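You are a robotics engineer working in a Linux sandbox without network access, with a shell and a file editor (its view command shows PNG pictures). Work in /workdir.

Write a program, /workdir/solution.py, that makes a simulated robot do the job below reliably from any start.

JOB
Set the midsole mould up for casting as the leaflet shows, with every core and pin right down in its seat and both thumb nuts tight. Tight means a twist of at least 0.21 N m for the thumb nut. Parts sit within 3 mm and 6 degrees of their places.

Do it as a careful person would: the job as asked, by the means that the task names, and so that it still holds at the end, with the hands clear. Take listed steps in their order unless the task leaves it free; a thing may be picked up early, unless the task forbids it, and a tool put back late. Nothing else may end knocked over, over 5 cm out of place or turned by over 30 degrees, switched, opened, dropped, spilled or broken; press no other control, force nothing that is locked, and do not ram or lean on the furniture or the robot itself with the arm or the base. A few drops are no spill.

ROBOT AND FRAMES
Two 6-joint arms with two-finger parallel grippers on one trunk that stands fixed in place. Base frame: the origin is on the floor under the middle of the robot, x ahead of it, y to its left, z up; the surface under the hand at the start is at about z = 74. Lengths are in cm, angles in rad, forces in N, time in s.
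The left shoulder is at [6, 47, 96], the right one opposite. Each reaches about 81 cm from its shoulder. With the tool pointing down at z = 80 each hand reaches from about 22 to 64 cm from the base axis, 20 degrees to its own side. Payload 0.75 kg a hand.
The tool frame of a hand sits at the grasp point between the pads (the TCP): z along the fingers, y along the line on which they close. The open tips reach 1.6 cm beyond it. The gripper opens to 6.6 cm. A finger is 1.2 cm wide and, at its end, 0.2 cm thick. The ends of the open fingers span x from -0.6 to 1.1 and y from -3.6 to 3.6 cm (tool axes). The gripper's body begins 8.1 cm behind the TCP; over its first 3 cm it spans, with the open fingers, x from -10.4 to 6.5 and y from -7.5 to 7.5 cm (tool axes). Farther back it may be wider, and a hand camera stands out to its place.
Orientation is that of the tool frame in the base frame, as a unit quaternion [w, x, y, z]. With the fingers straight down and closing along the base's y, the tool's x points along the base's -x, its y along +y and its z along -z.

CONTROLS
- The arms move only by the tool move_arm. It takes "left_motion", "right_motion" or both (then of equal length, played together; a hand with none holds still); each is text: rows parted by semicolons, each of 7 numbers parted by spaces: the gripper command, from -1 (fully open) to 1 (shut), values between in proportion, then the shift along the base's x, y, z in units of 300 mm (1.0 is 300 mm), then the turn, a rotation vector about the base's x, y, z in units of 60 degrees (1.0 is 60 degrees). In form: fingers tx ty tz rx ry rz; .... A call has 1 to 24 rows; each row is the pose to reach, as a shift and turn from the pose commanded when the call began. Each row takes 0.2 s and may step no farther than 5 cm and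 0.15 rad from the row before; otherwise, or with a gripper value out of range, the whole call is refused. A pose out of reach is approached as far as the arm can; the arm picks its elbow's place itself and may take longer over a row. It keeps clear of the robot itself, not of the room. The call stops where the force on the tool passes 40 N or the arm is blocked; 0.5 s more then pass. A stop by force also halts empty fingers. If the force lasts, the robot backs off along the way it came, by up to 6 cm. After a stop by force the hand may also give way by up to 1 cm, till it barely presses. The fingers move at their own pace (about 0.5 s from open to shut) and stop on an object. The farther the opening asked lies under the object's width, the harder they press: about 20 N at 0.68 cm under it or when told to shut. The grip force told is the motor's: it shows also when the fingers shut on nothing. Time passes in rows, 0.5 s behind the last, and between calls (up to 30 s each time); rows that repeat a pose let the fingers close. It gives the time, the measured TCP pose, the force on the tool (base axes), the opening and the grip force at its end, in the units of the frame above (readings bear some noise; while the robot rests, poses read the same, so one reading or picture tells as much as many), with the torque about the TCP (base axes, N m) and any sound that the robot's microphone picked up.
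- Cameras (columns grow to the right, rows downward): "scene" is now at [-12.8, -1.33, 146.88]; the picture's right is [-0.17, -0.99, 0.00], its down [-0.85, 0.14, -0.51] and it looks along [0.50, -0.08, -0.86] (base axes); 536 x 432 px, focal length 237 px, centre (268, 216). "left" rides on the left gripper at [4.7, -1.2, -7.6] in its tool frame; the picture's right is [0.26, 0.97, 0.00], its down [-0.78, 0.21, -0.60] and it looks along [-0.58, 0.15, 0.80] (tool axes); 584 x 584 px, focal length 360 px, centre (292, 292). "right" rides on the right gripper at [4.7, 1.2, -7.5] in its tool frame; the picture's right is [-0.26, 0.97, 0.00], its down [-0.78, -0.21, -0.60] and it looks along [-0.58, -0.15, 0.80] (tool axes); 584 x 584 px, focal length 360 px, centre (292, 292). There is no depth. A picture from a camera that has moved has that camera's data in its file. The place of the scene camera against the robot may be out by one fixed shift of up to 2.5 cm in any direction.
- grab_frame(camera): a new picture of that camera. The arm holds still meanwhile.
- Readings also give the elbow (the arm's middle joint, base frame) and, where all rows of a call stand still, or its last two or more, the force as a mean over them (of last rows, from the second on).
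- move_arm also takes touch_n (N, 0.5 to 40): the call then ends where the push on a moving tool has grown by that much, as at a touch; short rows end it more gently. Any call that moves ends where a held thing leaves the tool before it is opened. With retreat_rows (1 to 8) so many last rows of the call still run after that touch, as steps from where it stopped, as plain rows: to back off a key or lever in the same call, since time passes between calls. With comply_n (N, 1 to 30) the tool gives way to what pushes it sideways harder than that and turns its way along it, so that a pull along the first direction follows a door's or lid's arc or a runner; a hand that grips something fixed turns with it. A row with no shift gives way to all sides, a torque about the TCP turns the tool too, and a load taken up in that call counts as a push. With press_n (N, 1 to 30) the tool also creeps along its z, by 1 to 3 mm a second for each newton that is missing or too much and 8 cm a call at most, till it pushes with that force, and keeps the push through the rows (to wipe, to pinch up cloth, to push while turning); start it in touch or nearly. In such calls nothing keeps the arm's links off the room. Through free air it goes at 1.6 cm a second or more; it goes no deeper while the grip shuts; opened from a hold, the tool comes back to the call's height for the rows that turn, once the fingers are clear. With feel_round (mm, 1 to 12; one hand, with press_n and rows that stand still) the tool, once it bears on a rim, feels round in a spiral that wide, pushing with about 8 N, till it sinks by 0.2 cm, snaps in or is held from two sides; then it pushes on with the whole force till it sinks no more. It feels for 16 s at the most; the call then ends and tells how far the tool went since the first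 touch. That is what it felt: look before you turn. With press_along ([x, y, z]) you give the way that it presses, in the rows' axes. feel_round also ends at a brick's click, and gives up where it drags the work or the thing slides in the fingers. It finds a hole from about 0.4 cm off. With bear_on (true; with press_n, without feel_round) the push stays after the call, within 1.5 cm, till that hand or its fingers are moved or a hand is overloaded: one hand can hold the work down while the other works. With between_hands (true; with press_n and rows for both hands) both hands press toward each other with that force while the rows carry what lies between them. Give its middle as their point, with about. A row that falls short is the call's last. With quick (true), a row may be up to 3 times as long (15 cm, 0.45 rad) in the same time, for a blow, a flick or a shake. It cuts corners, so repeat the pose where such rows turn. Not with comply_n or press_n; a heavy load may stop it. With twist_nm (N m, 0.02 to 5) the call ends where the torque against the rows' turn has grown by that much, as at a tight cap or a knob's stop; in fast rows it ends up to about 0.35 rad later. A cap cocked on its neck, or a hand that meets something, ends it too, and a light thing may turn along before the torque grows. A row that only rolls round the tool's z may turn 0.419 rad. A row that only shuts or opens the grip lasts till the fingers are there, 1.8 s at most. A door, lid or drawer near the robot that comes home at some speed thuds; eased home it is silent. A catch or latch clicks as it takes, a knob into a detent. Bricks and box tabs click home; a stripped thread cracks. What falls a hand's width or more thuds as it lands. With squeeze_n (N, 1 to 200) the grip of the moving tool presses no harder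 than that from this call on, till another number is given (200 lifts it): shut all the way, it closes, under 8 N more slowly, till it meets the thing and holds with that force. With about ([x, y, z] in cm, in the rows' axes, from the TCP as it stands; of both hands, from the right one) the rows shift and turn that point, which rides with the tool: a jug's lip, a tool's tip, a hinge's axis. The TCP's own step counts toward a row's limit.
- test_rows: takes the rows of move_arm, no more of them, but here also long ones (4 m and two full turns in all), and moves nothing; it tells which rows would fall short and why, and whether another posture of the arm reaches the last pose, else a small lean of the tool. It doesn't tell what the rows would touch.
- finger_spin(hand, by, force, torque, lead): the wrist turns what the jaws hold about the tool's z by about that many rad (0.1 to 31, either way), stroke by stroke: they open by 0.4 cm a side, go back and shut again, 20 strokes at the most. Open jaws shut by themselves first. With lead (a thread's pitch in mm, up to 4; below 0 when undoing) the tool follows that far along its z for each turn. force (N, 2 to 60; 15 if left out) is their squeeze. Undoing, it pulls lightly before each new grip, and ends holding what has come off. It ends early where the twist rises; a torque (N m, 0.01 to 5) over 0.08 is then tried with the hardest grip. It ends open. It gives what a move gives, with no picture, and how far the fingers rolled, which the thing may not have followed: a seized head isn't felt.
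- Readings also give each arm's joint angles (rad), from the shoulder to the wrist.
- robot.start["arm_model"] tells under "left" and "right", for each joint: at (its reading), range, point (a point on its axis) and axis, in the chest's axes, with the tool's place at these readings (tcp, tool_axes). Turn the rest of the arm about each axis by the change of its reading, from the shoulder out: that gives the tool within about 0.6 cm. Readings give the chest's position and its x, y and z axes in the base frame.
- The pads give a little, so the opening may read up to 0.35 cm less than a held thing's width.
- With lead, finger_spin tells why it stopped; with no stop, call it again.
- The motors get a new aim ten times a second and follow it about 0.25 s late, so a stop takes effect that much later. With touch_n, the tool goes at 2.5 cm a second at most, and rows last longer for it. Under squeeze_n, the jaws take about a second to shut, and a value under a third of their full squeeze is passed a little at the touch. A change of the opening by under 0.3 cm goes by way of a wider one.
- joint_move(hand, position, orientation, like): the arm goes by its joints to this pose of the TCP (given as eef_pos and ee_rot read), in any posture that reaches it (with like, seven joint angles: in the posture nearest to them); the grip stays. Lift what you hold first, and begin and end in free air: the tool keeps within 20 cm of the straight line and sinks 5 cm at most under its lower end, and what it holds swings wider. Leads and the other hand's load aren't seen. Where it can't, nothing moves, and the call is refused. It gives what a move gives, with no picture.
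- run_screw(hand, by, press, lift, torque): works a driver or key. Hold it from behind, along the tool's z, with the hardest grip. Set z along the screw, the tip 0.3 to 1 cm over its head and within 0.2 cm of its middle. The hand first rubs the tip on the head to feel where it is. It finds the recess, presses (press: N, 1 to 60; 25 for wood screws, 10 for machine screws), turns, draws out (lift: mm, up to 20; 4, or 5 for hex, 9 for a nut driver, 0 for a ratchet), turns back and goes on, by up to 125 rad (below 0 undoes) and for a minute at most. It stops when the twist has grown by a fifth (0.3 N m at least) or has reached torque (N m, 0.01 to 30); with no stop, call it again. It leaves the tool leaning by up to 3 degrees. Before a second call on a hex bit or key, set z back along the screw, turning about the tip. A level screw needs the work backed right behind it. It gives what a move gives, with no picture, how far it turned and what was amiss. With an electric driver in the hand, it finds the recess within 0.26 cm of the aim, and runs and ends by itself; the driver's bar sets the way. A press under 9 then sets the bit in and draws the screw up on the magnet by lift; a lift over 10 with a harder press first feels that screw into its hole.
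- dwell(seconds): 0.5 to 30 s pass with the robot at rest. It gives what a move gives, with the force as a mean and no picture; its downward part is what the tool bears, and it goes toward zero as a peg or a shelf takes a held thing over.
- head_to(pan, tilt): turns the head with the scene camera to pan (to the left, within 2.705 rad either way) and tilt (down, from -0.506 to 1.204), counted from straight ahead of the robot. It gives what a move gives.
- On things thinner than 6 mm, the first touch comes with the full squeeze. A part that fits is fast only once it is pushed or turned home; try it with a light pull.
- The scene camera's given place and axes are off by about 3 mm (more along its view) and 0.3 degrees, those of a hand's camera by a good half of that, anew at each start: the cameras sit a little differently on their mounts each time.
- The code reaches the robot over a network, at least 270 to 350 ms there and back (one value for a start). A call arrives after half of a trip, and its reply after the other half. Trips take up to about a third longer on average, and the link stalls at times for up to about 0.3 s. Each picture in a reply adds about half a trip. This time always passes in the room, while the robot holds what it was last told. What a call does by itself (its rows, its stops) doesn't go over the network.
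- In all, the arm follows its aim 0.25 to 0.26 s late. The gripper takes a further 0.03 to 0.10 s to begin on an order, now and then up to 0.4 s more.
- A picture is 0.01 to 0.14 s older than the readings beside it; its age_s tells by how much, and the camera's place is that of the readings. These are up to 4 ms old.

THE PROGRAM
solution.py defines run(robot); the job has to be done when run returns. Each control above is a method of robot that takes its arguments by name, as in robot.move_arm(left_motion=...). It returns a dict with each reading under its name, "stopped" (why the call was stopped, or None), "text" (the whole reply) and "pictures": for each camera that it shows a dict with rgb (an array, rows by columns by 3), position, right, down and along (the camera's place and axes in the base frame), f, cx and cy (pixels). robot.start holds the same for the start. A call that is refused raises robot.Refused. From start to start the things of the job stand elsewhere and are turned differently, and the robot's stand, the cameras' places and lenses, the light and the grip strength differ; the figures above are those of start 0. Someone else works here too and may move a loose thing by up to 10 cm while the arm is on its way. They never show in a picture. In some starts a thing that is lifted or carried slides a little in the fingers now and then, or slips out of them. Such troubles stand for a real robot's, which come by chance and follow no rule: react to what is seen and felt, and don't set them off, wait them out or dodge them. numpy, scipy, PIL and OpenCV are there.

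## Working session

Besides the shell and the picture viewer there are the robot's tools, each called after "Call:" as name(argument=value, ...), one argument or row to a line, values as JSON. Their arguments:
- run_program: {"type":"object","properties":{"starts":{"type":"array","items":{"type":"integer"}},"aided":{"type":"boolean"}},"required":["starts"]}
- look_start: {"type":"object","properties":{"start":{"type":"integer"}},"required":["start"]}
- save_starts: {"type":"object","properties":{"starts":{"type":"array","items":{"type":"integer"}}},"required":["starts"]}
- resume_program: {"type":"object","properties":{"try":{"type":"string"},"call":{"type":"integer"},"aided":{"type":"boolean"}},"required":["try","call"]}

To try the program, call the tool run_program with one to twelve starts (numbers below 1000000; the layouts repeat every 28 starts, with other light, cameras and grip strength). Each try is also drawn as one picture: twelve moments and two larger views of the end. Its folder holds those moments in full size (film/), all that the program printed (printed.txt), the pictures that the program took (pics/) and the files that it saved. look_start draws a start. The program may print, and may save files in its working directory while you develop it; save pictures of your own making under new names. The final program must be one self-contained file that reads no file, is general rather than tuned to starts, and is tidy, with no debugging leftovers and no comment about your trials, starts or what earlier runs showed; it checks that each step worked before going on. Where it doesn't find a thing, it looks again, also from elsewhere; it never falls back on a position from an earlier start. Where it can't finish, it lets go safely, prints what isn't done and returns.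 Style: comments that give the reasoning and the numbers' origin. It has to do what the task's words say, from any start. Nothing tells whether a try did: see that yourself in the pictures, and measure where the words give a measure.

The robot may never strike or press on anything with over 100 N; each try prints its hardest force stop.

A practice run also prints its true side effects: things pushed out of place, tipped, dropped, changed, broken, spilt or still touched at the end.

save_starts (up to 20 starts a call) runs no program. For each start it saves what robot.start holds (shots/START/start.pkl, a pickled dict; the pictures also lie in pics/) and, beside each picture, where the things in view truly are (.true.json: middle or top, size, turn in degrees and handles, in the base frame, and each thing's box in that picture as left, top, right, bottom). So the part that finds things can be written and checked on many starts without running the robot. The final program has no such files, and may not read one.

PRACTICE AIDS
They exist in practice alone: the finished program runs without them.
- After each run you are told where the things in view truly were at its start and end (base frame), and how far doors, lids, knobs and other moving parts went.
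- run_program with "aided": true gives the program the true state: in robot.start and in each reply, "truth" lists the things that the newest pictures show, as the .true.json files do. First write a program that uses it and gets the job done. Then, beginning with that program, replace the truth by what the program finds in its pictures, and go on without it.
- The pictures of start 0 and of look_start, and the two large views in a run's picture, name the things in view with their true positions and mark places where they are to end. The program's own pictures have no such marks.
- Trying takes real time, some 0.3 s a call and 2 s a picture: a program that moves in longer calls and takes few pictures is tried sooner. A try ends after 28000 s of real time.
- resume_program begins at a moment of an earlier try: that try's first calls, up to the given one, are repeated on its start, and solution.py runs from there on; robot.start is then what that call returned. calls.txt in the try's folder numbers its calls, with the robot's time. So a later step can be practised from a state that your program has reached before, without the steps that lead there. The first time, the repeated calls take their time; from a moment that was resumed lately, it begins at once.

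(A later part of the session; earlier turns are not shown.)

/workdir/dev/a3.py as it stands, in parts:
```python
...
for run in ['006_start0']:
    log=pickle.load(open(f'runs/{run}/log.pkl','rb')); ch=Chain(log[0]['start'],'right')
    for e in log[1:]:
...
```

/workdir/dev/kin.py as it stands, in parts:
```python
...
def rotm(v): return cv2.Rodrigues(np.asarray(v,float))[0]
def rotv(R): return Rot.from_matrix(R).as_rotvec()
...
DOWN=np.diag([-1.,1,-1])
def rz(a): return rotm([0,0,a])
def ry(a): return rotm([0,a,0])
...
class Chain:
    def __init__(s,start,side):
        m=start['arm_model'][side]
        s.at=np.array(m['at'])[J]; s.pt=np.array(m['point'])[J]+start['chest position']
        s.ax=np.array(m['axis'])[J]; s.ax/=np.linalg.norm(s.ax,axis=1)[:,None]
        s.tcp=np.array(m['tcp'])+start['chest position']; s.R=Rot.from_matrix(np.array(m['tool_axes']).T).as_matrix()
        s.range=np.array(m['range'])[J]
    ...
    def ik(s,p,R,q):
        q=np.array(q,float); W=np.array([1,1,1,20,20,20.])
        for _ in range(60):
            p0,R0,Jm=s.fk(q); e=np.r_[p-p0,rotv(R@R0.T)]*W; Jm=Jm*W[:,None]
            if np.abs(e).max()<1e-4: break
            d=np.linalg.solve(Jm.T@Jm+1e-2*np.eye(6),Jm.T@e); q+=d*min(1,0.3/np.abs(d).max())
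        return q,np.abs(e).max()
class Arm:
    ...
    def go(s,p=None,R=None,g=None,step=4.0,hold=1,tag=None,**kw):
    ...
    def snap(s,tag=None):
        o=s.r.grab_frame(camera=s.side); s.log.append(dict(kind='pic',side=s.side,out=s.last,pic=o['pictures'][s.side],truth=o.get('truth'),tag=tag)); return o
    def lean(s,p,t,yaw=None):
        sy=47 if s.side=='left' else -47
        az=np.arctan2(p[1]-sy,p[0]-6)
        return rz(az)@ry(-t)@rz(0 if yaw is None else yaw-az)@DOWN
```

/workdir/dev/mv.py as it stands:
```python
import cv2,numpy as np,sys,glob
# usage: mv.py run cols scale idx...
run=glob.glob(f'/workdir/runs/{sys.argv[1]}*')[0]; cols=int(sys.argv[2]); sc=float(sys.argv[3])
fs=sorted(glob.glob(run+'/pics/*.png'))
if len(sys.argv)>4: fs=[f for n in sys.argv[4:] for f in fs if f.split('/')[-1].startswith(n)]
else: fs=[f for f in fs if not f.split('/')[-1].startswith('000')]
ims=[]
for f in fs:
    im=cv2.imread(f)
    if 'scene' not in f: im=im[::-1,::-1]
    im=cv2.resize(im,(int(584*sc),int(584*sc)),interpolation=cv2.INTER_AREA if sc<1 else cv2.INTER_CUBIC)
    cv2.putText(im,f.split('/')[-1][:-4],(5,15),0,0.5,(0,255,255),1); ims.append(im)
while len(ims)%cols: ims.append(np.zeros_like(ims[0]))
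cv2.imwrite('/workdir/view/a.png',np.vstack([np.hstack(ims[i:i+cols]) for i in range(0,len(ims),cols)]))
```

View /workdir/view/a.png

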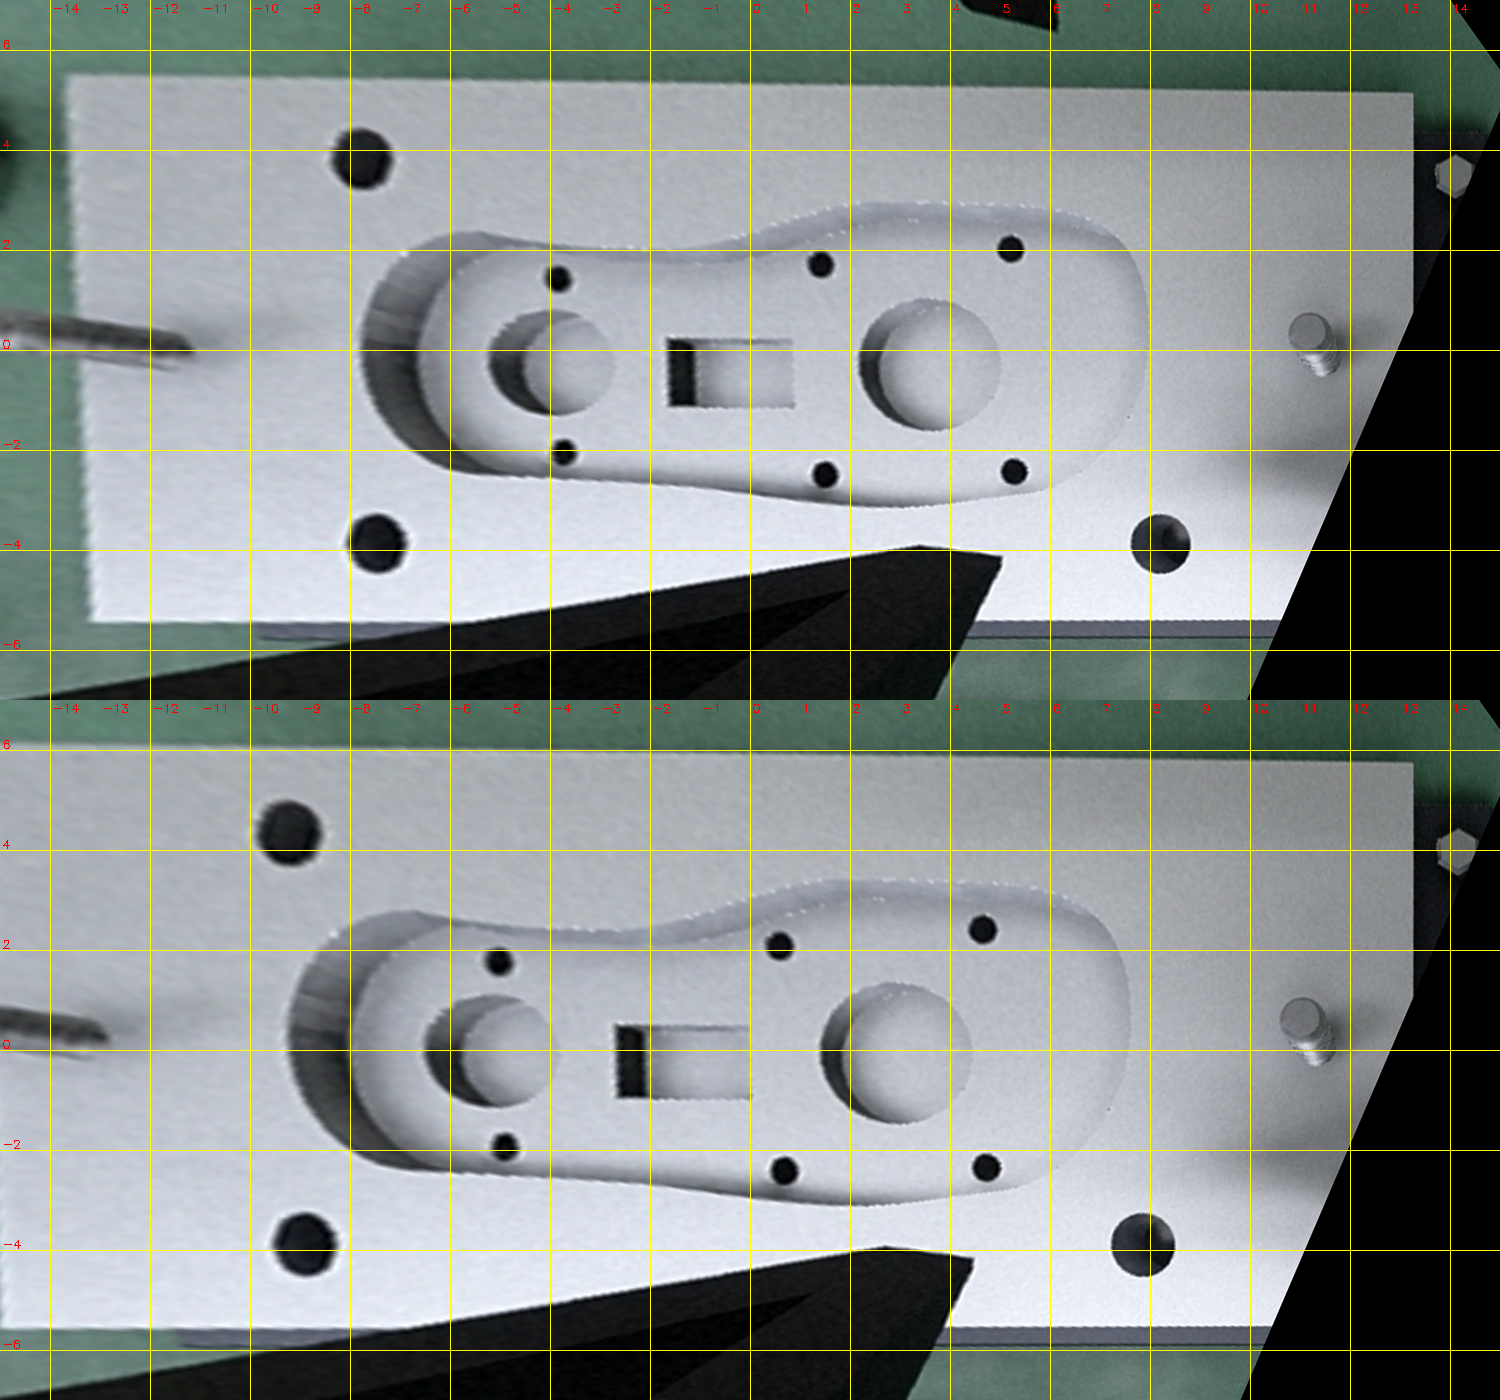

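```bash
cd /workdir; cat > dev/e4.py <<'E'
def run(robot):
    log=[dict(kind='start',start=robot.start)]
    L=Arm(robot,'left',log); R=Arm(robot,'right',log)
    T=robot.start['truth']; T=T['things'] if isinstance(T,dict) else T
    gp=np.array([t['centre'] for t in T if t['name']=='guide pin'])
    M=np.array([gp[:,0].max()-2.2,gp[:,1].min()+36.6])
    plate=[t['centre'] for t in T if t['name']=='cover plate'][0]
    print(M,plate)
    rng=np.random.default_rng(int(M[0]*7+plate[1]*10)%1000)
    L.go([25,35,98]); R.go([25,-40,98])
    robot.head_to(pan=-0.15,tilt=0.8)
    log.append(dict(kind='pic',side='scene',pic=robot.grab_frame(camera='scene')['pictures']['scene'],out=None,tag=None))
    def ok(A,p,Rm):
        q,e=A.ch.ik(p,Rm,[0.7,0.5,1.4,0,0.8,0])
        return e<1e-2 and q[2]>0.55 and q[1]<1.12 and q[4]>0.25
    def views(A,n,c,sp,z,tag):
        ps=[]
        for _ in range(3000):
            p=np.array([c[0]+rng.uniform(-sp[0],sp[0]),c[1]+rng.uniform(-sp[1],sp[1]),rng.uniform(*z)])
            t=rng.uniform(0,0.7); sy=47 if A.side=='left' else -47
            az=np.arctan2(p[1]-sy,p[0]-6); yaw=az+rng.uniform(-0.7,0.7)
            p[:2]-=np.array([np.cos(az),np.sin(az)])*t*8
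            Rm=A.lean(p,t,yaw)
            if ok(A,p,Rm): ps.append((p,Rm))
            if len(ps)==n: break
        for p,Rm in ps:
            A.go(p,Rm,hold=2); A.snap(tag)
        A.go(A.p*[1,1,0]+[0,0,92])
    views(R,7,M+[-2,-29],(4,7),(84,90),'rack')
    views(R,16,M+[-1,0],(4,10),(83,90),'mould')
    views(R,5,plate,(3,8),(83,90),'plate')
    R.go([30,-35,95],ry(-0.0)@DOWN)
    views(L,5,plate,(3,8),(83,90),'plate')
    views(L,8,M+[-1,8],(4,6),(83,90),'mould')
    L.go([35,25,100],ry(-0.9)@DOWN); R.go([35,-30,100],ry(-0.9)@DOWN)
    for A in (L,R):
        for g in (-1,-0.4,0.0,0.3,0.6,1):
            A.go(g=g,hold=4); A.snap('fingers')
    pickle.dump(log,open('log.pkl','wb'))
E
cat dev/kin.py dev/e4.py > solution.py
```

```text
(no output)
```

Call:
run_program(
  starts=[0,11,4],
  aided=true,
)

```text
start 0: the program ran to its end; ended at 158 s after 118 calls; force stops 0; side effects: none; picture: runs/007_start0/film.png
truly, at the start (base frame, cm): core pin middle [46.8, -28.4, 76.0], turned -90.0 degrees; core pin middle [46.8, -32.2, 76.0], turned -90.0 degrees; core pin middle [51.2, -32.2, 76.0], turned -90.0 degrees; core pin middle [46.8, -36.0, 76.0], turned -90.0 degrees; core pin middle [51.2, -36.0, 76.0], turned -90.0 degrees; sprue bush middle [40.3, -30.7, 75.1], turned -110.0 degrees; guide pin middle [51.2, -39.8, 77.0], turned -90.0 degrees; guide pin middle [46.8, -43.6, 77.0], turned -90.0 degrees; guide pin middle [51.2, -43.6, 77.0], turned -90.0 degrees; heel core middle [32.1, -17.2, 75.1], turned -75.0 degrees; ball core middle [29.8, -25.6, 75.1], turned 146.0 degrees; arch core middle [33.1, -33.8, 74.6], turned -19.0 degrees; cover plate middle [34.4, 0.7, 75.6], turned -92.0 degrees; thumb nut middle [42.1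, 20.4, 74.7], turned 68.0 degrees; thumb nut middle [54.2, 16.9, 74.7], turned 123.0 degrees
truly, at the end (base frame, cm): core pin middle [51.2, -36.0, 76.0], turned -90.0 degrees; sprue bush middle [40.3, -30.7, 75.1], turned -110.0 degrees; guide pin middle [51.2, -39.8, 77.0], turned -90.0 degrees; guide pin middle [46.8, -43.6, 77.0], turned -90.0 degrees; guide pin middle [51.2, -43.6, 77.0], turned -90.0 degrees; heel core middle [32.1, -17.2, 75.1], turned -75.0 degrees; ball core middle [29.8, -25.6, 75.1], turned 146.0 degrees; arch core middle [33.1, -33.8, 74.6], turned -19.0 degrees; cover plate middle [34.4, 0.7, 75.6], turned -92.0 degrees; thumb nut middle [42.1, 20.4, 74.7], turned 68.0 degrees; thumb nut middle [54.2, 16.9, 74.7], turned 123.0 degrees
[49. -7.] [34.4, 0.7, 75.6]

start 11: the program ran to its end; ended at 166 s after 118 calls; force stops 0; side effects: none; picture: runs/007_start11/film.png
truly, at the start (base frame, cm): core pin middle [56.8, -28.4, 76.0], turned -90.0 degrees; core pin middle [61.2, -28.4, 76.0], turned -90.0 degrees; core pin middle [56.8, -32.2, 76.0], turned -90.0 degrees; core pin middle [61.2, -32.2, 76.0], turned -90.0 degrees; core pin middle [56.8, -36.0, 76.0], turned -90.0 degrees; core pin middle [61.2, -36.0, 76.0], turned -90.0 degrees; sprue bush middle [46.8, -44.4, 75.1], turned -150.0 degrees; guide pin middle [61.2, -39.8, 77.0], turned -90.0 degrees; guide pin middle [56.8, -43.6, 77.0], turned -90.0 degrees; guide pin middle [61.2, -43.6, 77.0], turned -90.0 degrees; heel core middle [46.0, -21.1, 75.1], turned 154.0 degrees; ball core middle [47.6, -34.6, 75.1], turned -114.0 degrees; arch core middle [41.3, -35.3, 74.6], turned -63.0 degrees; cover plate middle [44.5, -2.8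, 75.6], turned -92.0 degrees; thumb nut middle [51.0, 25.1, 74.7], turned 158.0 degrees; thumb nut middle [55.4, 17.2, 74.7], turned 77.0 degrees
truly, at the end (base frame, cm): core pin middle [56.8, -28.4, 76.0], turned -90.0 degrees; core pin middle [61.2, -28.4, 76.0], turned -90.0 degrees; core pin middle [56.8, -32.2, 76.0], turned -90.0 degrees; core pin middle [61.2, -32.2, 76.0], turned -90.0 degrees; core pin middle [56.8, -36.0, 76.0], turned -90.0 degrees; core pin middle [61.2, -36.0, 76.0], turned -90.0 degrees; sprue bush middle [46.8, -44.4, 75.1], turned -150.0 degrees; guide pin middle [61.2, -39.8, 77.0], turned -90.0 degrees; guide pin middle [56.8, -43.6, 77.0], turned -90.0 degrees; guide pin middle [61.2, -43.6, 77.0], turned -90.0 degrees; heel core middle [46.0, -21.1, 75.1], turned 154.0 degrees; ball core middle [47.6, -34.6, 75.1], turned -114.0 degrees; arch core middle [41.3, -35.3, 74.6], turned -63.0 degrees; cover plate middle [44.5, -2.8, 75.6], turned -92.0 degrees; thumb nut middle [51.0, 25.1, 74.7], turned 158.0 degrees; thumb nut middle [55.4, 17.2, 74.7], turned 77.0 degrees
[59. -7.] [44.5, -2.8, 75.6]

start 4: the program ran to its end; ended at 161 s after 118 calls; force stops 0; side effects: none; picture: runs/007_start4/film.png
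truly, at the start (base frame, cm): core pin middle [46.8, -28.4, 76.0], turned -90.0 degrees; core pin middle [51.2, -28.4, 76.0], turned -90.0 degrees; core pin middle [46.8, -32.2, 76.0], turned -90.0 degrees; core pin middle [51.2, -32.2, 76.0], turned -90.0 degrees; core pin middle [46.8, -36.0, 76.0], turned -90.0 degrees; core pin middle [51.2, -36.0, 76.0], turned -90.0 degrees; sprue bush middle [56.0, -11.7, 75.1], turned -97.0 degrees; guide pin middle [51.2, -39.8, 77.0], turned -90.0 degrees; guide pin middle [46.8, -43.6, 77.0], turned -90.0 degrees; guide pin middle [51.2, -43.6, 77.0], turned -90.0 degrees; heel core middle [37.7, -24.0, 75.1], turned -116.0 degrees; ball core middle [30.1, -26.9, 75.1], turned 153.0 degrees; arch core middle [41.0, -42.0, 74.6], turned -54.0 degrees; cover plate middle [33.5, 8.2, 75.6], turned 85.0 degrees; thumb nut middle [46.4, 15.4, 74.7], turned 11.0 degrees; thumb nut middle [59.5, 15.8, 74.7], turned -18.0 degrees
truly, at the end (base frame, cm): core pin middle [51.2, -36.0, 76.0], turned -90.0 degrees; guide pin middle [51.2, -39.8, 77.0], turned -90.0 degrees; guide pin middle [46.8, -43.6, 77.0], turned -90.0 degrees; guide pin middle [51.2, -43.6, 77.0], turned -90.0 degrees; heel core middle [37.7, -24.0, 75.1], turned -116.0 degrees; ball core middle [30.1, -26.9, 75.1], turned 153.0 degrees; cover plate middle [33.5, 8.2, 75.6], turned 85.0 degrees; thumb nut middle [46.4, 15.4, 74.7], turned 11.0 degrees; thumb nut middle [59.5, 15.8, 74.7], turned -18.0 degrees; leaflet middle [69.2, -14.4, 87.3], turned -92.0 degrees
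[49. -7.] [33.5, 8.2, 75.6]
```

```bash
cd /workdir; cat runs/007*/printed.txt; python3 dev/mv.py 007_start11 9 0.36
```

```text
[49. -7.] [34.4, 0.7, 75.6]
[59. -7.] [44.5, -2.8, 75.6]
[49. -7.] [33.5, 8.2, 75.6]
```

View /workdir/view/a.png

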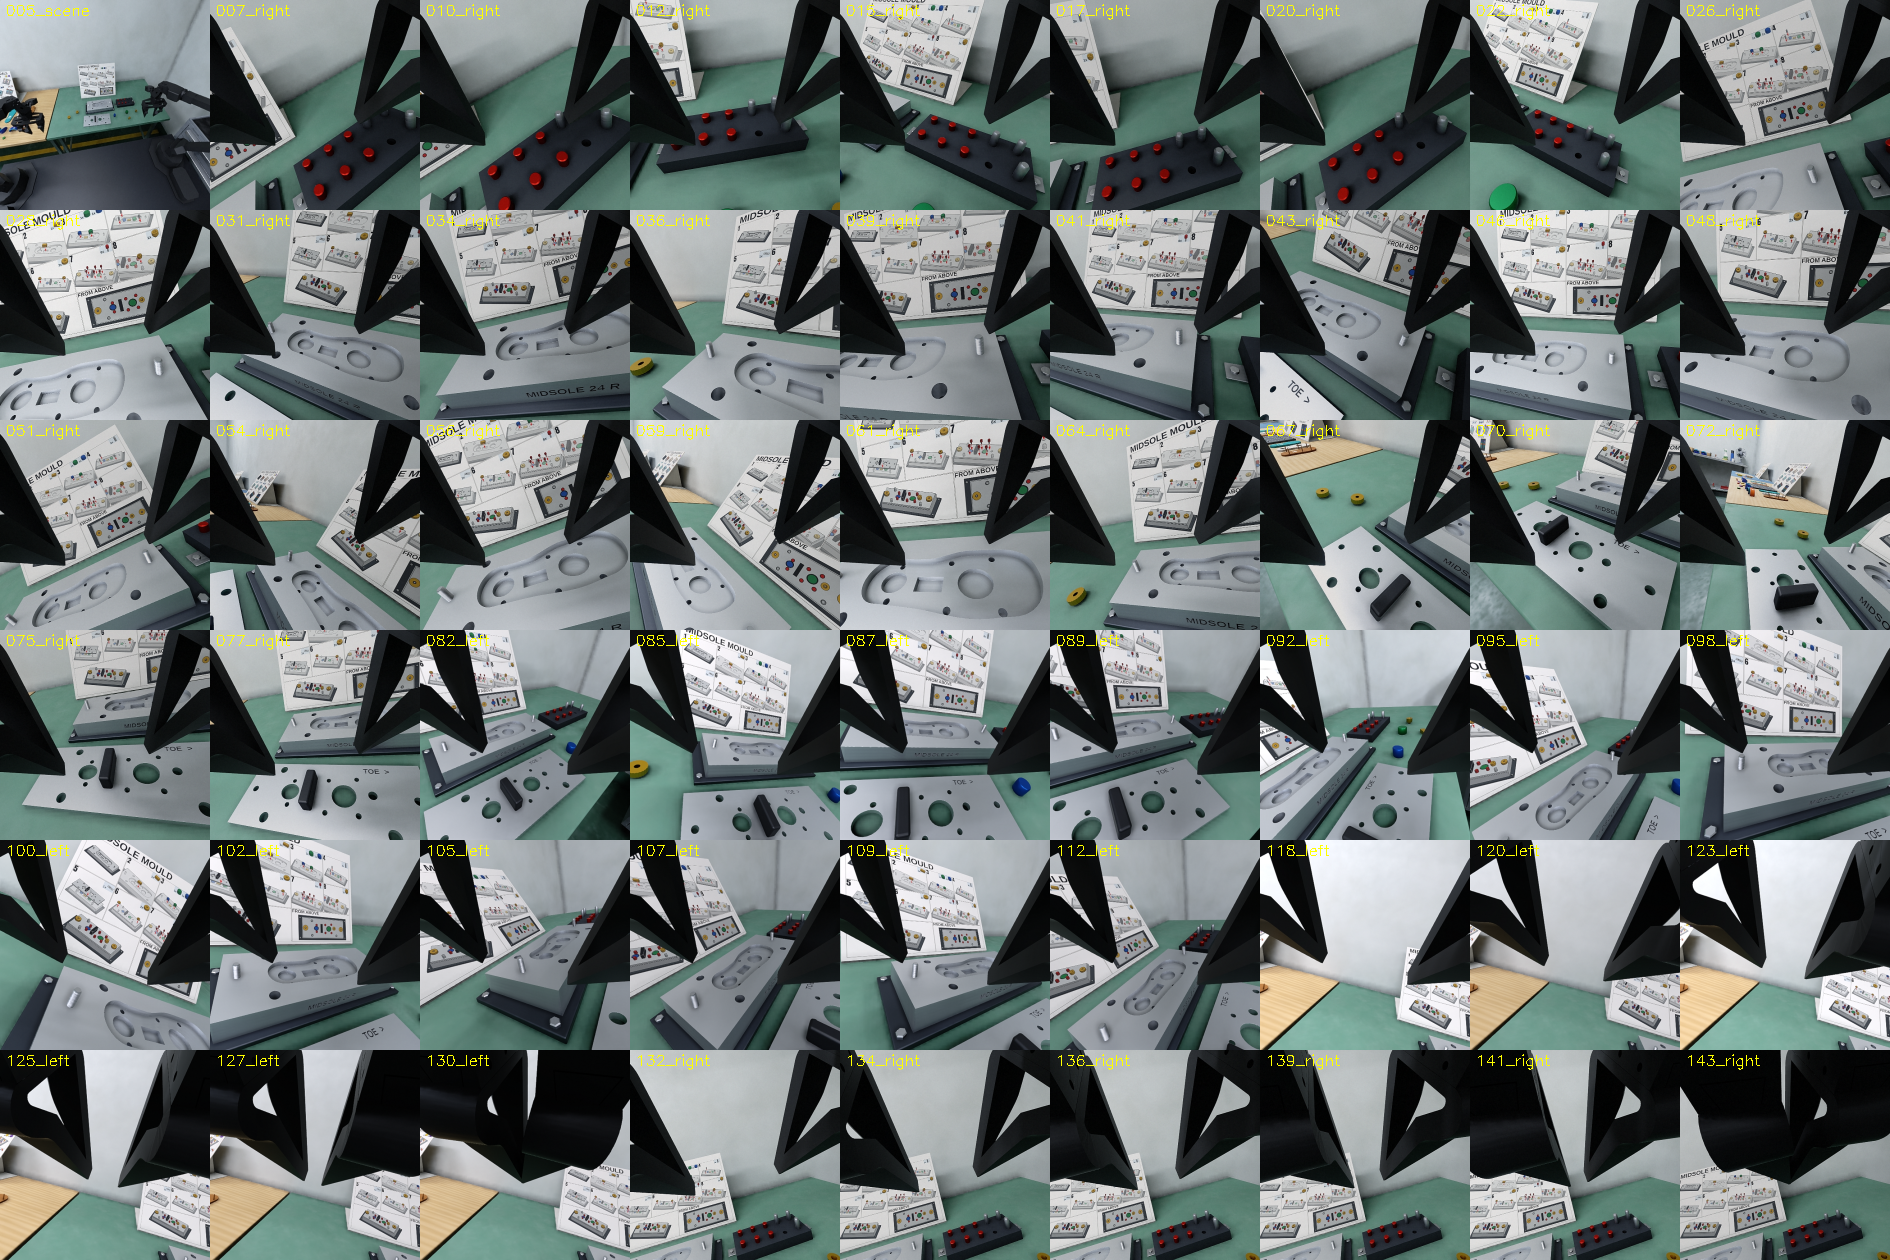

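```bash
cd /workdir; python3 -c "
import json
for s in range(28):
    T=json.load(open(f'shots/{s}/pics/000_scene.true.json'))['things']
    for x in T:
        if ('pin' in x['name'] and x['yaw']!=-90) or x['tilt']!=0: print(s,x)
"; python3 -c "
import cv2,numpy as np
ims=[cv2.imread(f'shots/{s}/pics/000_right.png')[::-1,::-1].copy() for s in [8,21,27]]
cv2.imwrite('view/a.png',np.hstack(ims))
"
```

```text
8 {'name': 'core pin', 'centre': [54.2, -27.4, 75.9], 'size': [1.3, 1.3, 3.4], 'yaw': 57.0, 'tilt': 5, 'foot_top_z': [74.1, 77.7]}
21 {'name': 'core pin', 'centre': [42.3, -22.6, 75.0], 'size': [1.3, 1.3, 3.4], 'yaw': 30.0, 'tilt': 104, 'foot_top_z': [74.0, 76.1]}
27 {'name': 'core pin', 'centre': [45.7, -25.0, 74.6], 'size': [1.3, 1.3, 3.4], 'yaw': 125.0, 'tilt': 90, 'foot_top_z': [73.9, 75.4]}
```

View /workdir/view/a.png

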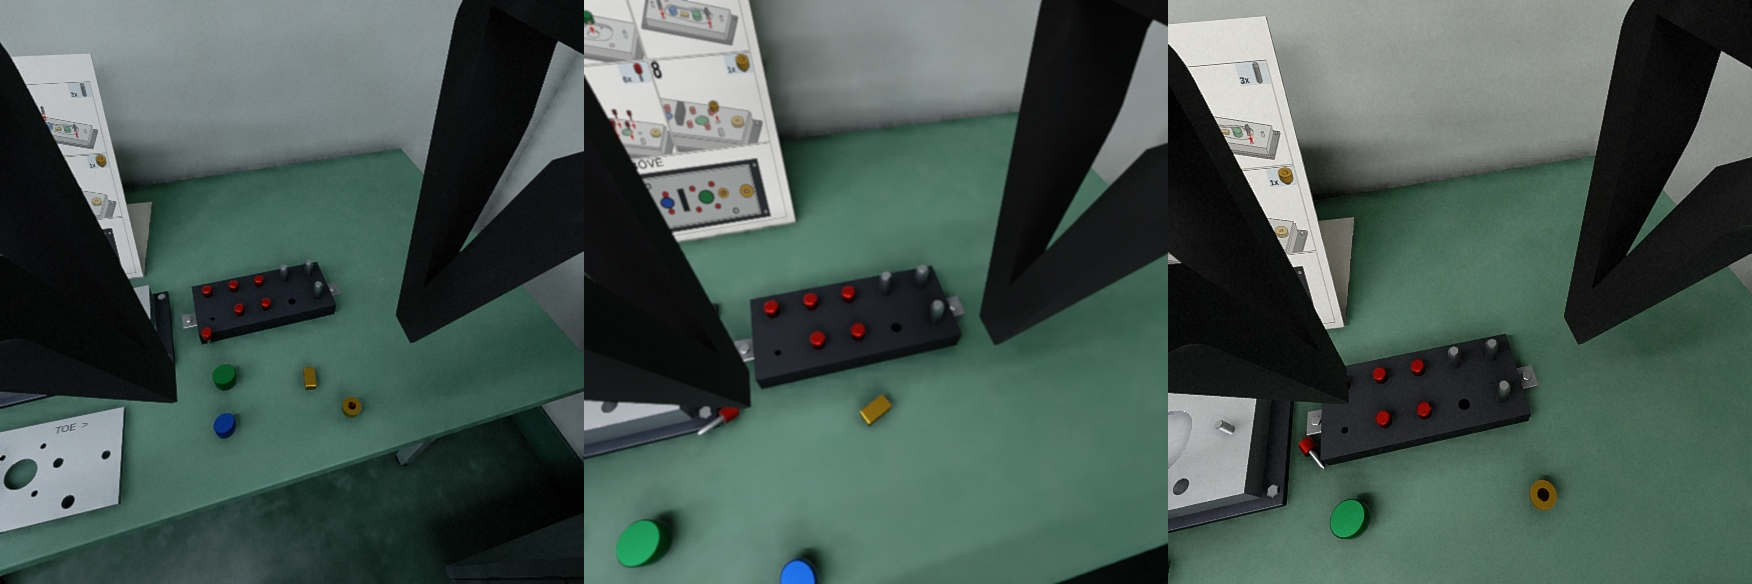

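```bash
cd /workdir
cat > dev/trk.py <<'E'
import numpy as np, cv2
from kin import rotm, rotv, rz
UP=np.array([0,0,1.])
def unit(v): return v/np.maximum(np.linalg.norm(v,axis=-1,keepdims=True),1e-9)
class View:
    def __init__(s,pic):
        s.rgb=pic['rgb'].astype(np.float32); s.f=pic['f']; s.c=np.array([pic['cx'],pic['cy']])-0.5
        U,_,V=np.linalg.svd(np.array([pic['right'],pic['down'],pic['along']]).T)
        s.R=U@V; s.p=np.array(pic['position'],float)
        s.gray=s.rgb@np.float32([0.6,0.1,0.3])
        g=cv2.GaussianBlur(s.rgb.max(2),(0,0),1.5)
        dark=(g<0.22*np.percentile(g,90)).astype(np.uint8); dark[:215]=0
        dark=cv2.morphologyEx(dark,cv2.MORPH_OPEN,np.ones((5,5)))
        n,lab=cv2.connectedComponents(dark); keep=np.unique(np.r_[lab[-1],lab[330:,0],lab[330:,-1]])
        s.hid=cv2.dilate(np.isin(lab,keep[keep>0]).astype(np.uint8),np.ones((9,9)))
def proj(v,R,p,P):
    C=(P-p)@R; z=np.maximum(C[:,2:],1.0)
    return C[:,:2]/z*v.f+v.c,C
def sample(img,uv,border=0):
    return cv2.remap(img,uv[...,0].astype(np.float32),uv[...,1].astype(np.float32),cv2.INTER_LINEAR,borderMode=cv2.BORDER_REPLICATE)
def lay(v,R,p,E):
    P,T,S=E[:,0:3],E[:,3:6],E[:,6:9]
    uv,C=proj(v,R,p,P); t=unit(proj(v,R,p,P+0.01*T)[0]-uv); n=np.c_[-t[:,1],t[:,0]]
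    n*=np.sign(((proj(v,R,p,P+0.01*S)[0]-uv)*n).sum(1))[:,None]
    h,w=v.gray.shape
    ok=(C[:,2]>2)&(uv>3).all(1)&(uv<[w-4,h-4]).all(1)
    return uv,n,C,ok
def measure(v,img,uv,n,pol,reach,sig):
    st=max(0.5,sig/2); k=int(reach/st)+2; d=np.arange(-k,k+1)*st
    t=np.c_[-n[:,1],n[:,0]]; q=uv[:,None]+d[None,:,None]*n[:,None]
    pr=sum(sample(img,q+a*max(sig,1)*t[:,None]) for a in (-1.5,0,1.5))/3
    g=(pr[:,2:]-pr[:,:-2])/(2*st)*(sig+0.6); g=np.where(pol[:,None]!=0,g*pol[:,None],np.abs(g))
    c=g/(pr[:,1:-1]+25); d=d[1:-1]
    pk=np.zeros_like(g); pk[:,1:-1]=np.where((g[:,1:-1]>=g[:,:-2])&(g[:,1:-1]>g[:,2:]),c[:,1:-1],0)
    pk[sample(v.hid,q[:,1:-1])>0]=0
    sc=pk/(np.abs(pk)+0.06)*np.exp(-0.5*(d/(0.8*reach))**2)
    i=np.clip(sc.argmax(1),1,len(d)-2); r=np.arange(len(i))
    a,b,e=g[r,i-1],g[r,i],g[r,i+1]
    off=d[i]+st*np.clip(0.5*(a-e)/np.minimum(a-2*b+e,-1e-6),-0.5,0.5)
    s=np.maximum(pk[r,i],0)
    return off,np.clip((s-0.008)/0.05,0,1)
def jac(v,R,p,P,C,n):
    z=C[:,2]; g=np.c_[n*v.f/z[:,None],-(n*C[:,:2]).sum(1)*v.f/z**2]@R.T
    return np.c_[-g,-np.cross(P-p,g)]
def refine(v,R,p,edges,R0,p0,W,stages=((14,2.5),(8,1.8),(5,1.2),(3,0.9),(2.5,0.9))):
    for reach,sig in stages:
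        img=blur(v,sig); E=edges(p)
        uv,n,C,ok=lay(v,R,p,E); ok&=sample(v.hid,uv[None])[0]==0
        if ok.sum()<10: return R,p,0,0,None
        E,uv,n=E[ok],uv[ok],n[ok]
        off,w=measure(v,img,uv,n,E[:,9],reach,sig); w=w*E[:,10]; m=uv+off[:,None]*n
        for _ in range(5):
            u,C=proj(v,R,p,E[:,:3]); r=((m-u)*n).sum(1); Jm=jac(v,R,p,E[:,:3],C,n)
            sc=max(0.6,reach/4); ww=w/(1+(r/sc)**2)**2/(sc*2)**2
            H=Jm.T@(Jm*ww[:,None]); e=np.r_[p-p0,rotv(R@R0.T)]
            d=np.linalg.solve(H+W,Jm.T@(ww*r)-W@e); p=p+d[:3]; R=rotm(d[3:])@R
    inl=(w*(np.abs(r)<1.2)).sum()
    return R,p,inl,inl/E[:,10].sum(),dict(H=H,uv=u,m=m,n=n,w=w,r=r,ok=ok,E=E)
def blur(v,sig):
    if not hasattr(v,'bl'): v.bl={}
    if sig not in v.bl: v.bl[sig]=cv2.GaussianBlur(v.gray,(0,0),sig)
    return v.bl[sig]
def coarse(v,R,p,edges,span=48,rolls=(-0.06,-0.03,0,0.03,0.06),top=5):
    img=blur(v,1.5); gx=cv2.Sobel(img,cv2.CV_32F,1,0)/8; gy=cv2.Sobel(img,cv2.CV_32F,0,1)/8
    k=(1-v.hid)/(np.hypot(gx,gy)+0.03*(img+25)); G=np.dstack([gx*k,gy*k]).astype(np.float32)
    G=cv2.resize(cv2.GaussianBlur(G,(0,0),2.5),None,fx=0.25,fy=0.25,interpolation=cv2.INTER_AREA)
    s=span//4; G=np.pad(G,((2*s,2*s),(2*s,2*s),(0,0))); out=[]; E=edges(p); E=E[E[:,9]!=0]
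    a=np.arange(-s,s+1); A,B=np.meshgrid(a*4/v.f,a*4/v.f)
    uv,n,C,ok=lay(v,R,p,E); ok=(C[:,2]>2)&(uv>-20).all(1)&(uv<604).all(1); E=E[ok][::max(1,ok.sum()//250)]
    if len(E)<5: return []
    for roll in rolls:
        R1=R@rz(roll); uv,n,C,_=lay(v,R1,p,E); x,y=((uv-v.c)/v.f).T; x=x[:,None,None]; y=y[:,None,None]
        U=uv[:,0,None,None]+v.f*(A*(1+x*x)+B*x*y); V=uv[:,1,None,None]+v.f*(B*(1+y*y)+A*x*y)
        g=G[np.clip((V/4+2*s).astype(int),0,G.shape[0]-1),np.clip((U/4+2*s).astype(int),0,G.shape[1]-1)]
        sc=np.einsum('nijk,nk->ij',g,n*(E[:,9]*E[:,10])[:,None]).astype(np.float32)
        for i,j in zip(*np.nonzero(sc>=cv2.dilate(sc,np.ones((5,5))))):
            out.append((sc[i,j],R1@rotm([B[i,j],-A[i,j],0])))
    out.sort(key=lambda o:-o[0]); return [o[1] for o in out[:top]]
def track(v,R0,p0,edges,sp=0.6,sr=0.07,span=48):
    W=np.diag([1/sp**2]*3+[1/sr**2]*3)
    fits=[refine(v,R,p0,edges,R0,p0,W) for R in [R0]+coarse(v,R0,p0,edges,span)]
    return max(fits,key=lambda f:f[2])
def pack(P,T,S,pol,w=1.0):
    n=len(P); return np.c_[P,np.broadcast_to(T,(n,3)),np.broadcast_to(S,(n,3)),np.full(n,pol),np.full(n,w)]
def ring(x,y,z,a,b=None,n=16,pol=1,w=1.0):
    b=a if b is None else b; t=np.arange(n)*2*np.pi/n; c,s,o=np.cos(t),np.sin(t),np.zeros(n)
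    return pack(np.c_[x+a*c,y+b*s,o+z],unit(np.c_[-a*s,b*c,o]),unit(np.c_[b*c,a*s,o]),pol,w)
def line(a,b,S,n,pol=1,w=1.0):
    a,b=np.array(a,float),np.array(b,float); k=(np.arange(n)[:,None]+0.5)/n
    return pack(a+k*(b-a),unit(b-a),S,pol,w)
def rect(x0,x1,y0,y1,z,nx,ny,pol=1,w=1.0):
    return np.vstack([line([x0,y0,z],[x1,y0,z],[0,-1,0],nx,pol,w),line([x0,y1,z],[x1,y1,z],[0,1,0],nx,pol,w),
                      line([x0,y0,z],[x0,y1,z],[-1,0,0],ny,pol,w),line([x1,y0,z],[x1,y1,z],[1,0,0],ny,pol,w)])
def draw(v,R,p,E,info=None,sc=1):
    im=cv2.resize(np.clip(v.rgb[...,::-1]*(1-0.0*v.hid[...,None])+v.hid[...,None]*[40,0,0],0,255).astype(np.uint8),None,fx=sc,fy=sc,interpolation=cv2.INTER_CUBIC)
    uv,n,C,ok=lay(v,R,p,E)
    for u in uv[ok]: cv2.circle(im,tuple(((u+0.5)*sc*4-2).astype(int)),5,(0,0,255),-1,shift=2)
    if info:
        for u,w,r in zip(info['m'],info['w'],info['r']):
            if w>0.3 and abs(r)<1.2: cv2.circle(im,tuple(((u+0.5)*sc*4-2).astype(int)),5,(0,255,0),-1,shift=2)
    return im[::-1,::-1].copy()
E
cat > dev/models.py <<'E'
from trk import *
from scipy.interpolate import CubicSpline
PINS=[(-4.9,1.9),(-4.9,-1.9),(0.8,2.2),(0.8,-2.4),(4.85,2.55),(4.85,-2.35)]
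def mould0():
    q=dict(x0=-13.5,x1=13.4,y0=-5.4,y1=5.4,rg=0.62,g0x=-7.7,g0y=3.95,g1x=-7.7,g1y=-3.95,g2x=8.3,g2y=-3.95,zf=-0.8,rp=0.29,
      hx=-5.1,hy=0,ha=1.35,hb=1.15,bx=3.1,by=0,ba=1.52,bb=1.42,ax0=-2.5,ax1=0.25,ay0=-0.9,ay1=0.55,zb=-3.0,bx0=-15,bx1=15,by0=-6.5,by1=6.5,zt=-3.6)
    for i,(x,y) in enumerate(PINS): q[f'p{i}x']=x; q[f'p{i}y']=y
    return q
OUT=np.array([[-7.8,0],[-7.4,1.4],[-6.4,2.2],[-5.2,2.3],[-3,2.05],[-1,2.1],[0.5,2.5],[2.3,2.95],[4.5,2.95],[6.4,2.7],[7.6,1.9],[8,0.3],[7.7,-1.3],[6.6,-2.5],[5,-2.95],[3,-3.15],[1,-3.05],[-1.5,-2.7],[-4,-2.55],[-5.8,-2.45],[-7.2,-1.6]])
def outline(q):
    P=OUT.copy(); t=unit(np.roll(P,-1,0)-np.roll(P,1,0)); n=np.c_[-t[:,1],t[:,0]]
    return P+n*np.array([q.get(f'o{i}',0) for i in range(len(P))])[:,None]
def mould(q):
    P=outline(q); cs=CubicSpline(np.arange(len(P)+1),np.vstack([P,P[:1]]),bc_type='periodic'); t=np.arange(0,len(P),0.25)
    T=unit(cs(t,1)); z=np.zeros(len(t))
    top=[rect(q['x0'],q['x1'],q['y0'],q['y1'],0,60,28,-1),pack(np.c_[cs(t),z],np.c_[T,z],np.c_[-T[:,1],T[:,0],z],1,0.5)]
    top+=[ring(q[f'g{i}x'],q[f'g{i}y'],0,q['rg'],n=24) for i in range(3)]
    fl=[ring(q[f'p{i}x'],q[f'p{i}y'],q['zf'],q['rp'],n=12) for i in range(6)]
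    fl+=[ring(q['hx'],q['hy'],q['zf'],q['ha'],q['hb'],28),ring(q['bx'],q['by'],q['zf'],q['ba'],q['bb'],28),rect(q['ax0'],q['ax1'],q['ay0'],q['ay1'],q['zf'],8,4)]
    bot=rect(q['x0'],q['x1'],q['y0'],q['y1'],q['zb'],30,14,-1,0.5)
    base=rect(q['bx0'],q['bx1'],q['by0'],q['by1'],q['zt'],30,14,1,0.3)
    top=np.vstack(top); fl=np.vstack(fl); poly=cs(t).astype(np.float32)
    E=np.vstack([top,fl,bot,base])
    def vis(p):
        k=(0.05-fl[:,2])/(p[2]-fl[:,2]); X=fl[:,:2]+k[:,None]*(p[:2]-fl[:,:2])
        a=np.array([cv2.pointPolygonTest(poly,tuple(map(float,x)),True)>0.1 for x in X])
        return np.r_[np.ones(len(top),bool),a,((p-bot[:,:3])*bot[:,6:9]).sum(1)>2,((p-base[:,:3])*base[:,6:9]).sum(1)>1]
    return E,vis
def plate0():
    q=dict(x0=-13.2,x1=13.2,y0=-5.2,y1=5.2,rg=0.62,g0x=-7.7,g0y=3.95,g1x=-7.7,g1y=-3.95,g2x=8.3,g2y=-3.95,rp=0.3,
      hx=-5.1,hy=0,ha=1.42,hb=1.22,bx=3.1,by=0,ba=1.6,bb=1.5,s0x=-11.6,s0y=0,s1x=11.6,s1y=0,rs=0.45,ux=6.75,uy=0.25,ru=0.5,kx0=-2.3,kx1=-1.1,ky0=-2.5,ky1=2.5,kz=2.6)
    for i,(x,y) in enumerate(PINS): q[f'p{i}x']=x; q[f'p{i}y']=y
    return q
def hits_box(P,p,lo,hi):
    d=p-P; d=np.where(np.abs(d)<1e-9,1e-9,d); a=(lo-P)/d; b=(hi-P)/d
    t0=np.minimum(a,b).max(1); t1=np.maximum(a,b).min(1); return (t0<t1)&(t1>0)
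def plate(q):
    E=[rect(q['x0'],q['x1'],q['y0'],q['y1'],0,60,28,-1)]
    E+=[ring(q[f'g{i}x'],q[f'g{i}y'],0,q['rg'],n=24) for i in range(3)]
    E+=[ring(q[f'p{i}x'],q[f'p{i}y'],0,q['rp'],n=12) for i in range(6)]
    E+=[ring(q[f's{i}x'],q[f's{i}y'],0,q['rs'],n=16) for i in range(2)]
    E+=[ring(q['hx'],q['hy'],0,q['ha'],q['hb'],28),ring(q['bx'],q['by'],0,q['ba'],q['bb'],28),ring(q['ux'],q['uy'],0,q['ru'])]
    E=np.vstack(E); lo=np.array([q['kx0'],q['ky0'],0]); hi=np.array([q['kx1'],q['ky1'],q['kz']])
    k0=rect(q['kx0'],q['kx1'],q['ky0'],q['ky1'],0,10,2,1,0.5); k1=rect(q['kx0'],q['kx1'],q['ky0'],q['ky1'],q['kz'],10,2,1,0.5)
    def vis(p):
        return np.r_[~hits_box(E[:,:3],p,lo-0.15,hi+0.15),((p-k0[:,:3])*k0[:,6:9]).sum(1)>0.5,((p-k1[:,:3])*k1[:,6:9]).sum(1)<-0.5]
    return np.vstack([E,k0,k1]),vis
E
cat > dev/ba.py <<'E'
import sys,pickle,glob,json; sys.path.insert(0,'/workdir/dev')
from models import *
from kin import Chain,q2R,J
RM=rz(-np.pi/2)
def load(tags):
    out=[]
    for run in sorted(glob.glob('/workdir/runs/007_*')):
        log=pickle.load(open(run+'/log.pkl','rb')); T=log[0]['start']['truth']; T=T['things'] if isinstance(T,dict) else T
        gp=np.array([t['centre'] for t in T if t['name']=='guide pin']); M=np.array([gp[:,0].max()-2.2,gp[:,1].min()+36.6,77.6])
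        pl=[t for t in T if t['name']=='cover plate'][0]
        for e in log[1:]:
            if e['kind']=='pic' and e['tag'] in tags: out.append(dict(run=run[-7:],v=View(e['pic']),M=M,pl=pl,e=e))
    return out
def adjust(D,q,model,free,iters=3,stages=((5,1.2),(3,0.9),(2,0.9))):
    for it in range(iters):
        E,vis=model(q); dE=[]
        for k in free:
            q2=dict(q); q2[k]=q2.get(k,0)+0.01; dE.append((model(q2)[0][:,:3]-E[:,:3])/0.01)
        dE=np.array(dE); A=np.eye(len(free))*4; b=np.zeros(len(free)); tot=0
        for d in D:
            v=d['v']; idx={}
            def edges(p): idx['i']=np.nonzero(vis(p))[0]; return E[idx['i']]
            d['R'],d['p'],d['inl'],d['fr'],I=refine(v,d['R'],d['p'],edges,d['R0'],d['p0'],np.diag([1]*3+[100]*3),stages); d['I']=I
            if I is None or d['fr']<0.3: continue
            i=idx['i'][I['ok']]; u,C=proj(v,d['R'],d['p'],E[i,:3]); r=((I['m']-u)*I['n']).sum(1); Jp=jac(v,d['R'],d['p'],E[i,:3],C,I['n'])
            Jq=np.einsum('kni,ni->nk',dE[:,i],-Jp[:,:3]); w=I['w']/(1+(r/(stages[-1][0]/2))**2)
            Hp=Jp.T@(Jp*w[:,None])+np.diag([1]*3+[100]*3); X=Jq.T@(Jp*w[:,None])
            A+=Jq.T@(Jq*w[:,None])-X@np.linalg.solve(Hp,X.T); b+=Jq.T@(w*r)-X@np.linalg.solve(Hp,Jp.T@(w*r)); tot+=d['inl']
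        s=np.linalg.solve(A,b)
        for k,x in zip(free,s): q[k]=q.get(k,0)+x
        print(it,round(tot),np.abs(s).max().round(3))
    return q
def sheet(D,q,model,cols=6,sz=320):
    E,vis=model(q); ims=[]
    for d in D:
        im=cv2.resize(draw(d['v'],d['R'],d['p'],E[vis(d['p'])],d['I']),(sz,sz),interpolation=cv2.INTER_AREA)
        cv2.putText(im,'%d %.2f'%(d['inl'],d['fr']),(5,15),0,0.5,(0,255,255)); ims.append(im)
    while len(ims)%cols: ims.append(0*ims[0])
    cv2.imwrite('/workdir/view/a.png',np.vstack([np.hstack(ims[i:i+cols]) for i in range(0,len(ims),cols)]))
E
cat > dev/ba1.py <<'E'
from ba import *
D=load(['plate']); q=plate0(); E,vis=plate(q)
for d in D:
    Rp=rz(np.radians(d['pl']['yaw'])); o=np.array(d['pl']['centre']); o[2]=74.6
    d['R0']=Rp.T@d['v'].R; d['p0']=Rp.T@(d['v'].p-o)
    d['R'],d['p'],d['inl'],d['fr'],d['I']=track(d['v'],d['R0'],d['p0'],lambda p:E[vis(p)])
print([round(d['fr'],2) for d in D])
free=[k for k in q if k not in ('x0','x1','y0','y1')]
q=adjust(D,q,plate,free,4,((8,1.5),(6,1.2))); q=adjust(D,q,plate,free,4)
print({k:round(float(x),3) for k,x in q.items()}); json.dump(q,open('/workdir/dev/plate.json','w'))
print([round(d['fr'],2) for d in D]); sheet(D[::3],q,plate,5,380)
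E
cd dev; time python3 ba1.py
```

```text
[np.float64(0.78), np.float64(0.89), np.float64(0.84), np.float64(0.86), np.float64(0.89), np.float64(0.8), np.float64(0.69), np.float64(0.82), np.float64(0.81), np.float64(0.88), np.float64(0.8), np.float64(0.81), np.float64(0.91), np.float64(0.78), np.float64(0.81), np.float64(0.88), np.float64(0.87), np.float64(0.76), np.float64(0.82), np.float64(0.87), np.float64(0.85), np.float64(0.8), np.float64(0.87), np.float64(0.77), np.float64(0.85), np.float64(0.81), np.float64(0.88), np.float64(0.79), np.float64(0.89), np.float64(0.86)]
0 7656 0.252
1 8874 0.04
2 8896 0.002
3 8895 0.001
0 8904 0.004
1 8902 0.002
2 8901 0.001
3 8901 0.0
{'x0': -13.2, 'x1': 13.2, 'y0': -5.2, 'y1': 5.2, 'rg': 0.634, 'g0x': -7.787, 'g0y': 3.893, 'g1x': -7.785, 'g1y': -3.896, 'g2x': 8.192, 'g2y': -3.894, 'rp': 0.312, 'hx': -5.187, 'hy': -0.003, 'ha': 1.438, 'hb': 1.236, 'bx': 2.9, 'by': -0.002, 'ba': 1.634, 'bb': 1.533, 's0x': -11.581, 's0y': -0.003, 's1x': 11.586, 's1y': -0.002, 'rs': 0.469, 'ux': 6.597, 'uy': 0.297, 'ru': 0.532, 'kx0': -2.406, 'kx1': -1.179, 'ky0': -2.397, 'ky1': 2.394, 'kz': 2.307, 'p0x': -4.989, 'p0y': 1.787, 'p1x': -4.988, 'p1y': -1.939, 'p2x': 0.605, 'p2y': 2.152, 'p3x': 0.603, 'p3y': -2.415, 'p4x': 4.699, 'p4y': 2.52, 'p5x': 4.699, 'p5y': -2.336}
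[np.float64(0.99), np.float64(1.0), np.float64(0.98), np.float64(0.99), np.float64(0.97), np.float64(0.99), np.float64(0.91), np.float64(1.0), np.float64(0.99), np.float64(1.0), np.float64(0.95), np.float64(0.97), np.float64(0.99), np.float64(0.94), np.float64(0.99), np.float64(0.98), np.float64(1.0), np.float64(1.0), np.float64(0.99), np.float64(0.95), np.float64(0.99), np.float64(0.96), np.float64(0.97), np.float64(0.95), np.float64(0.97), np.float64(0.98), np.float64(0.99), np.float64(0.99), np.float64(0.99), np.float64(1.0)]
real	0m5.943s
user	0m5.367s
sys	0m0.646s
```

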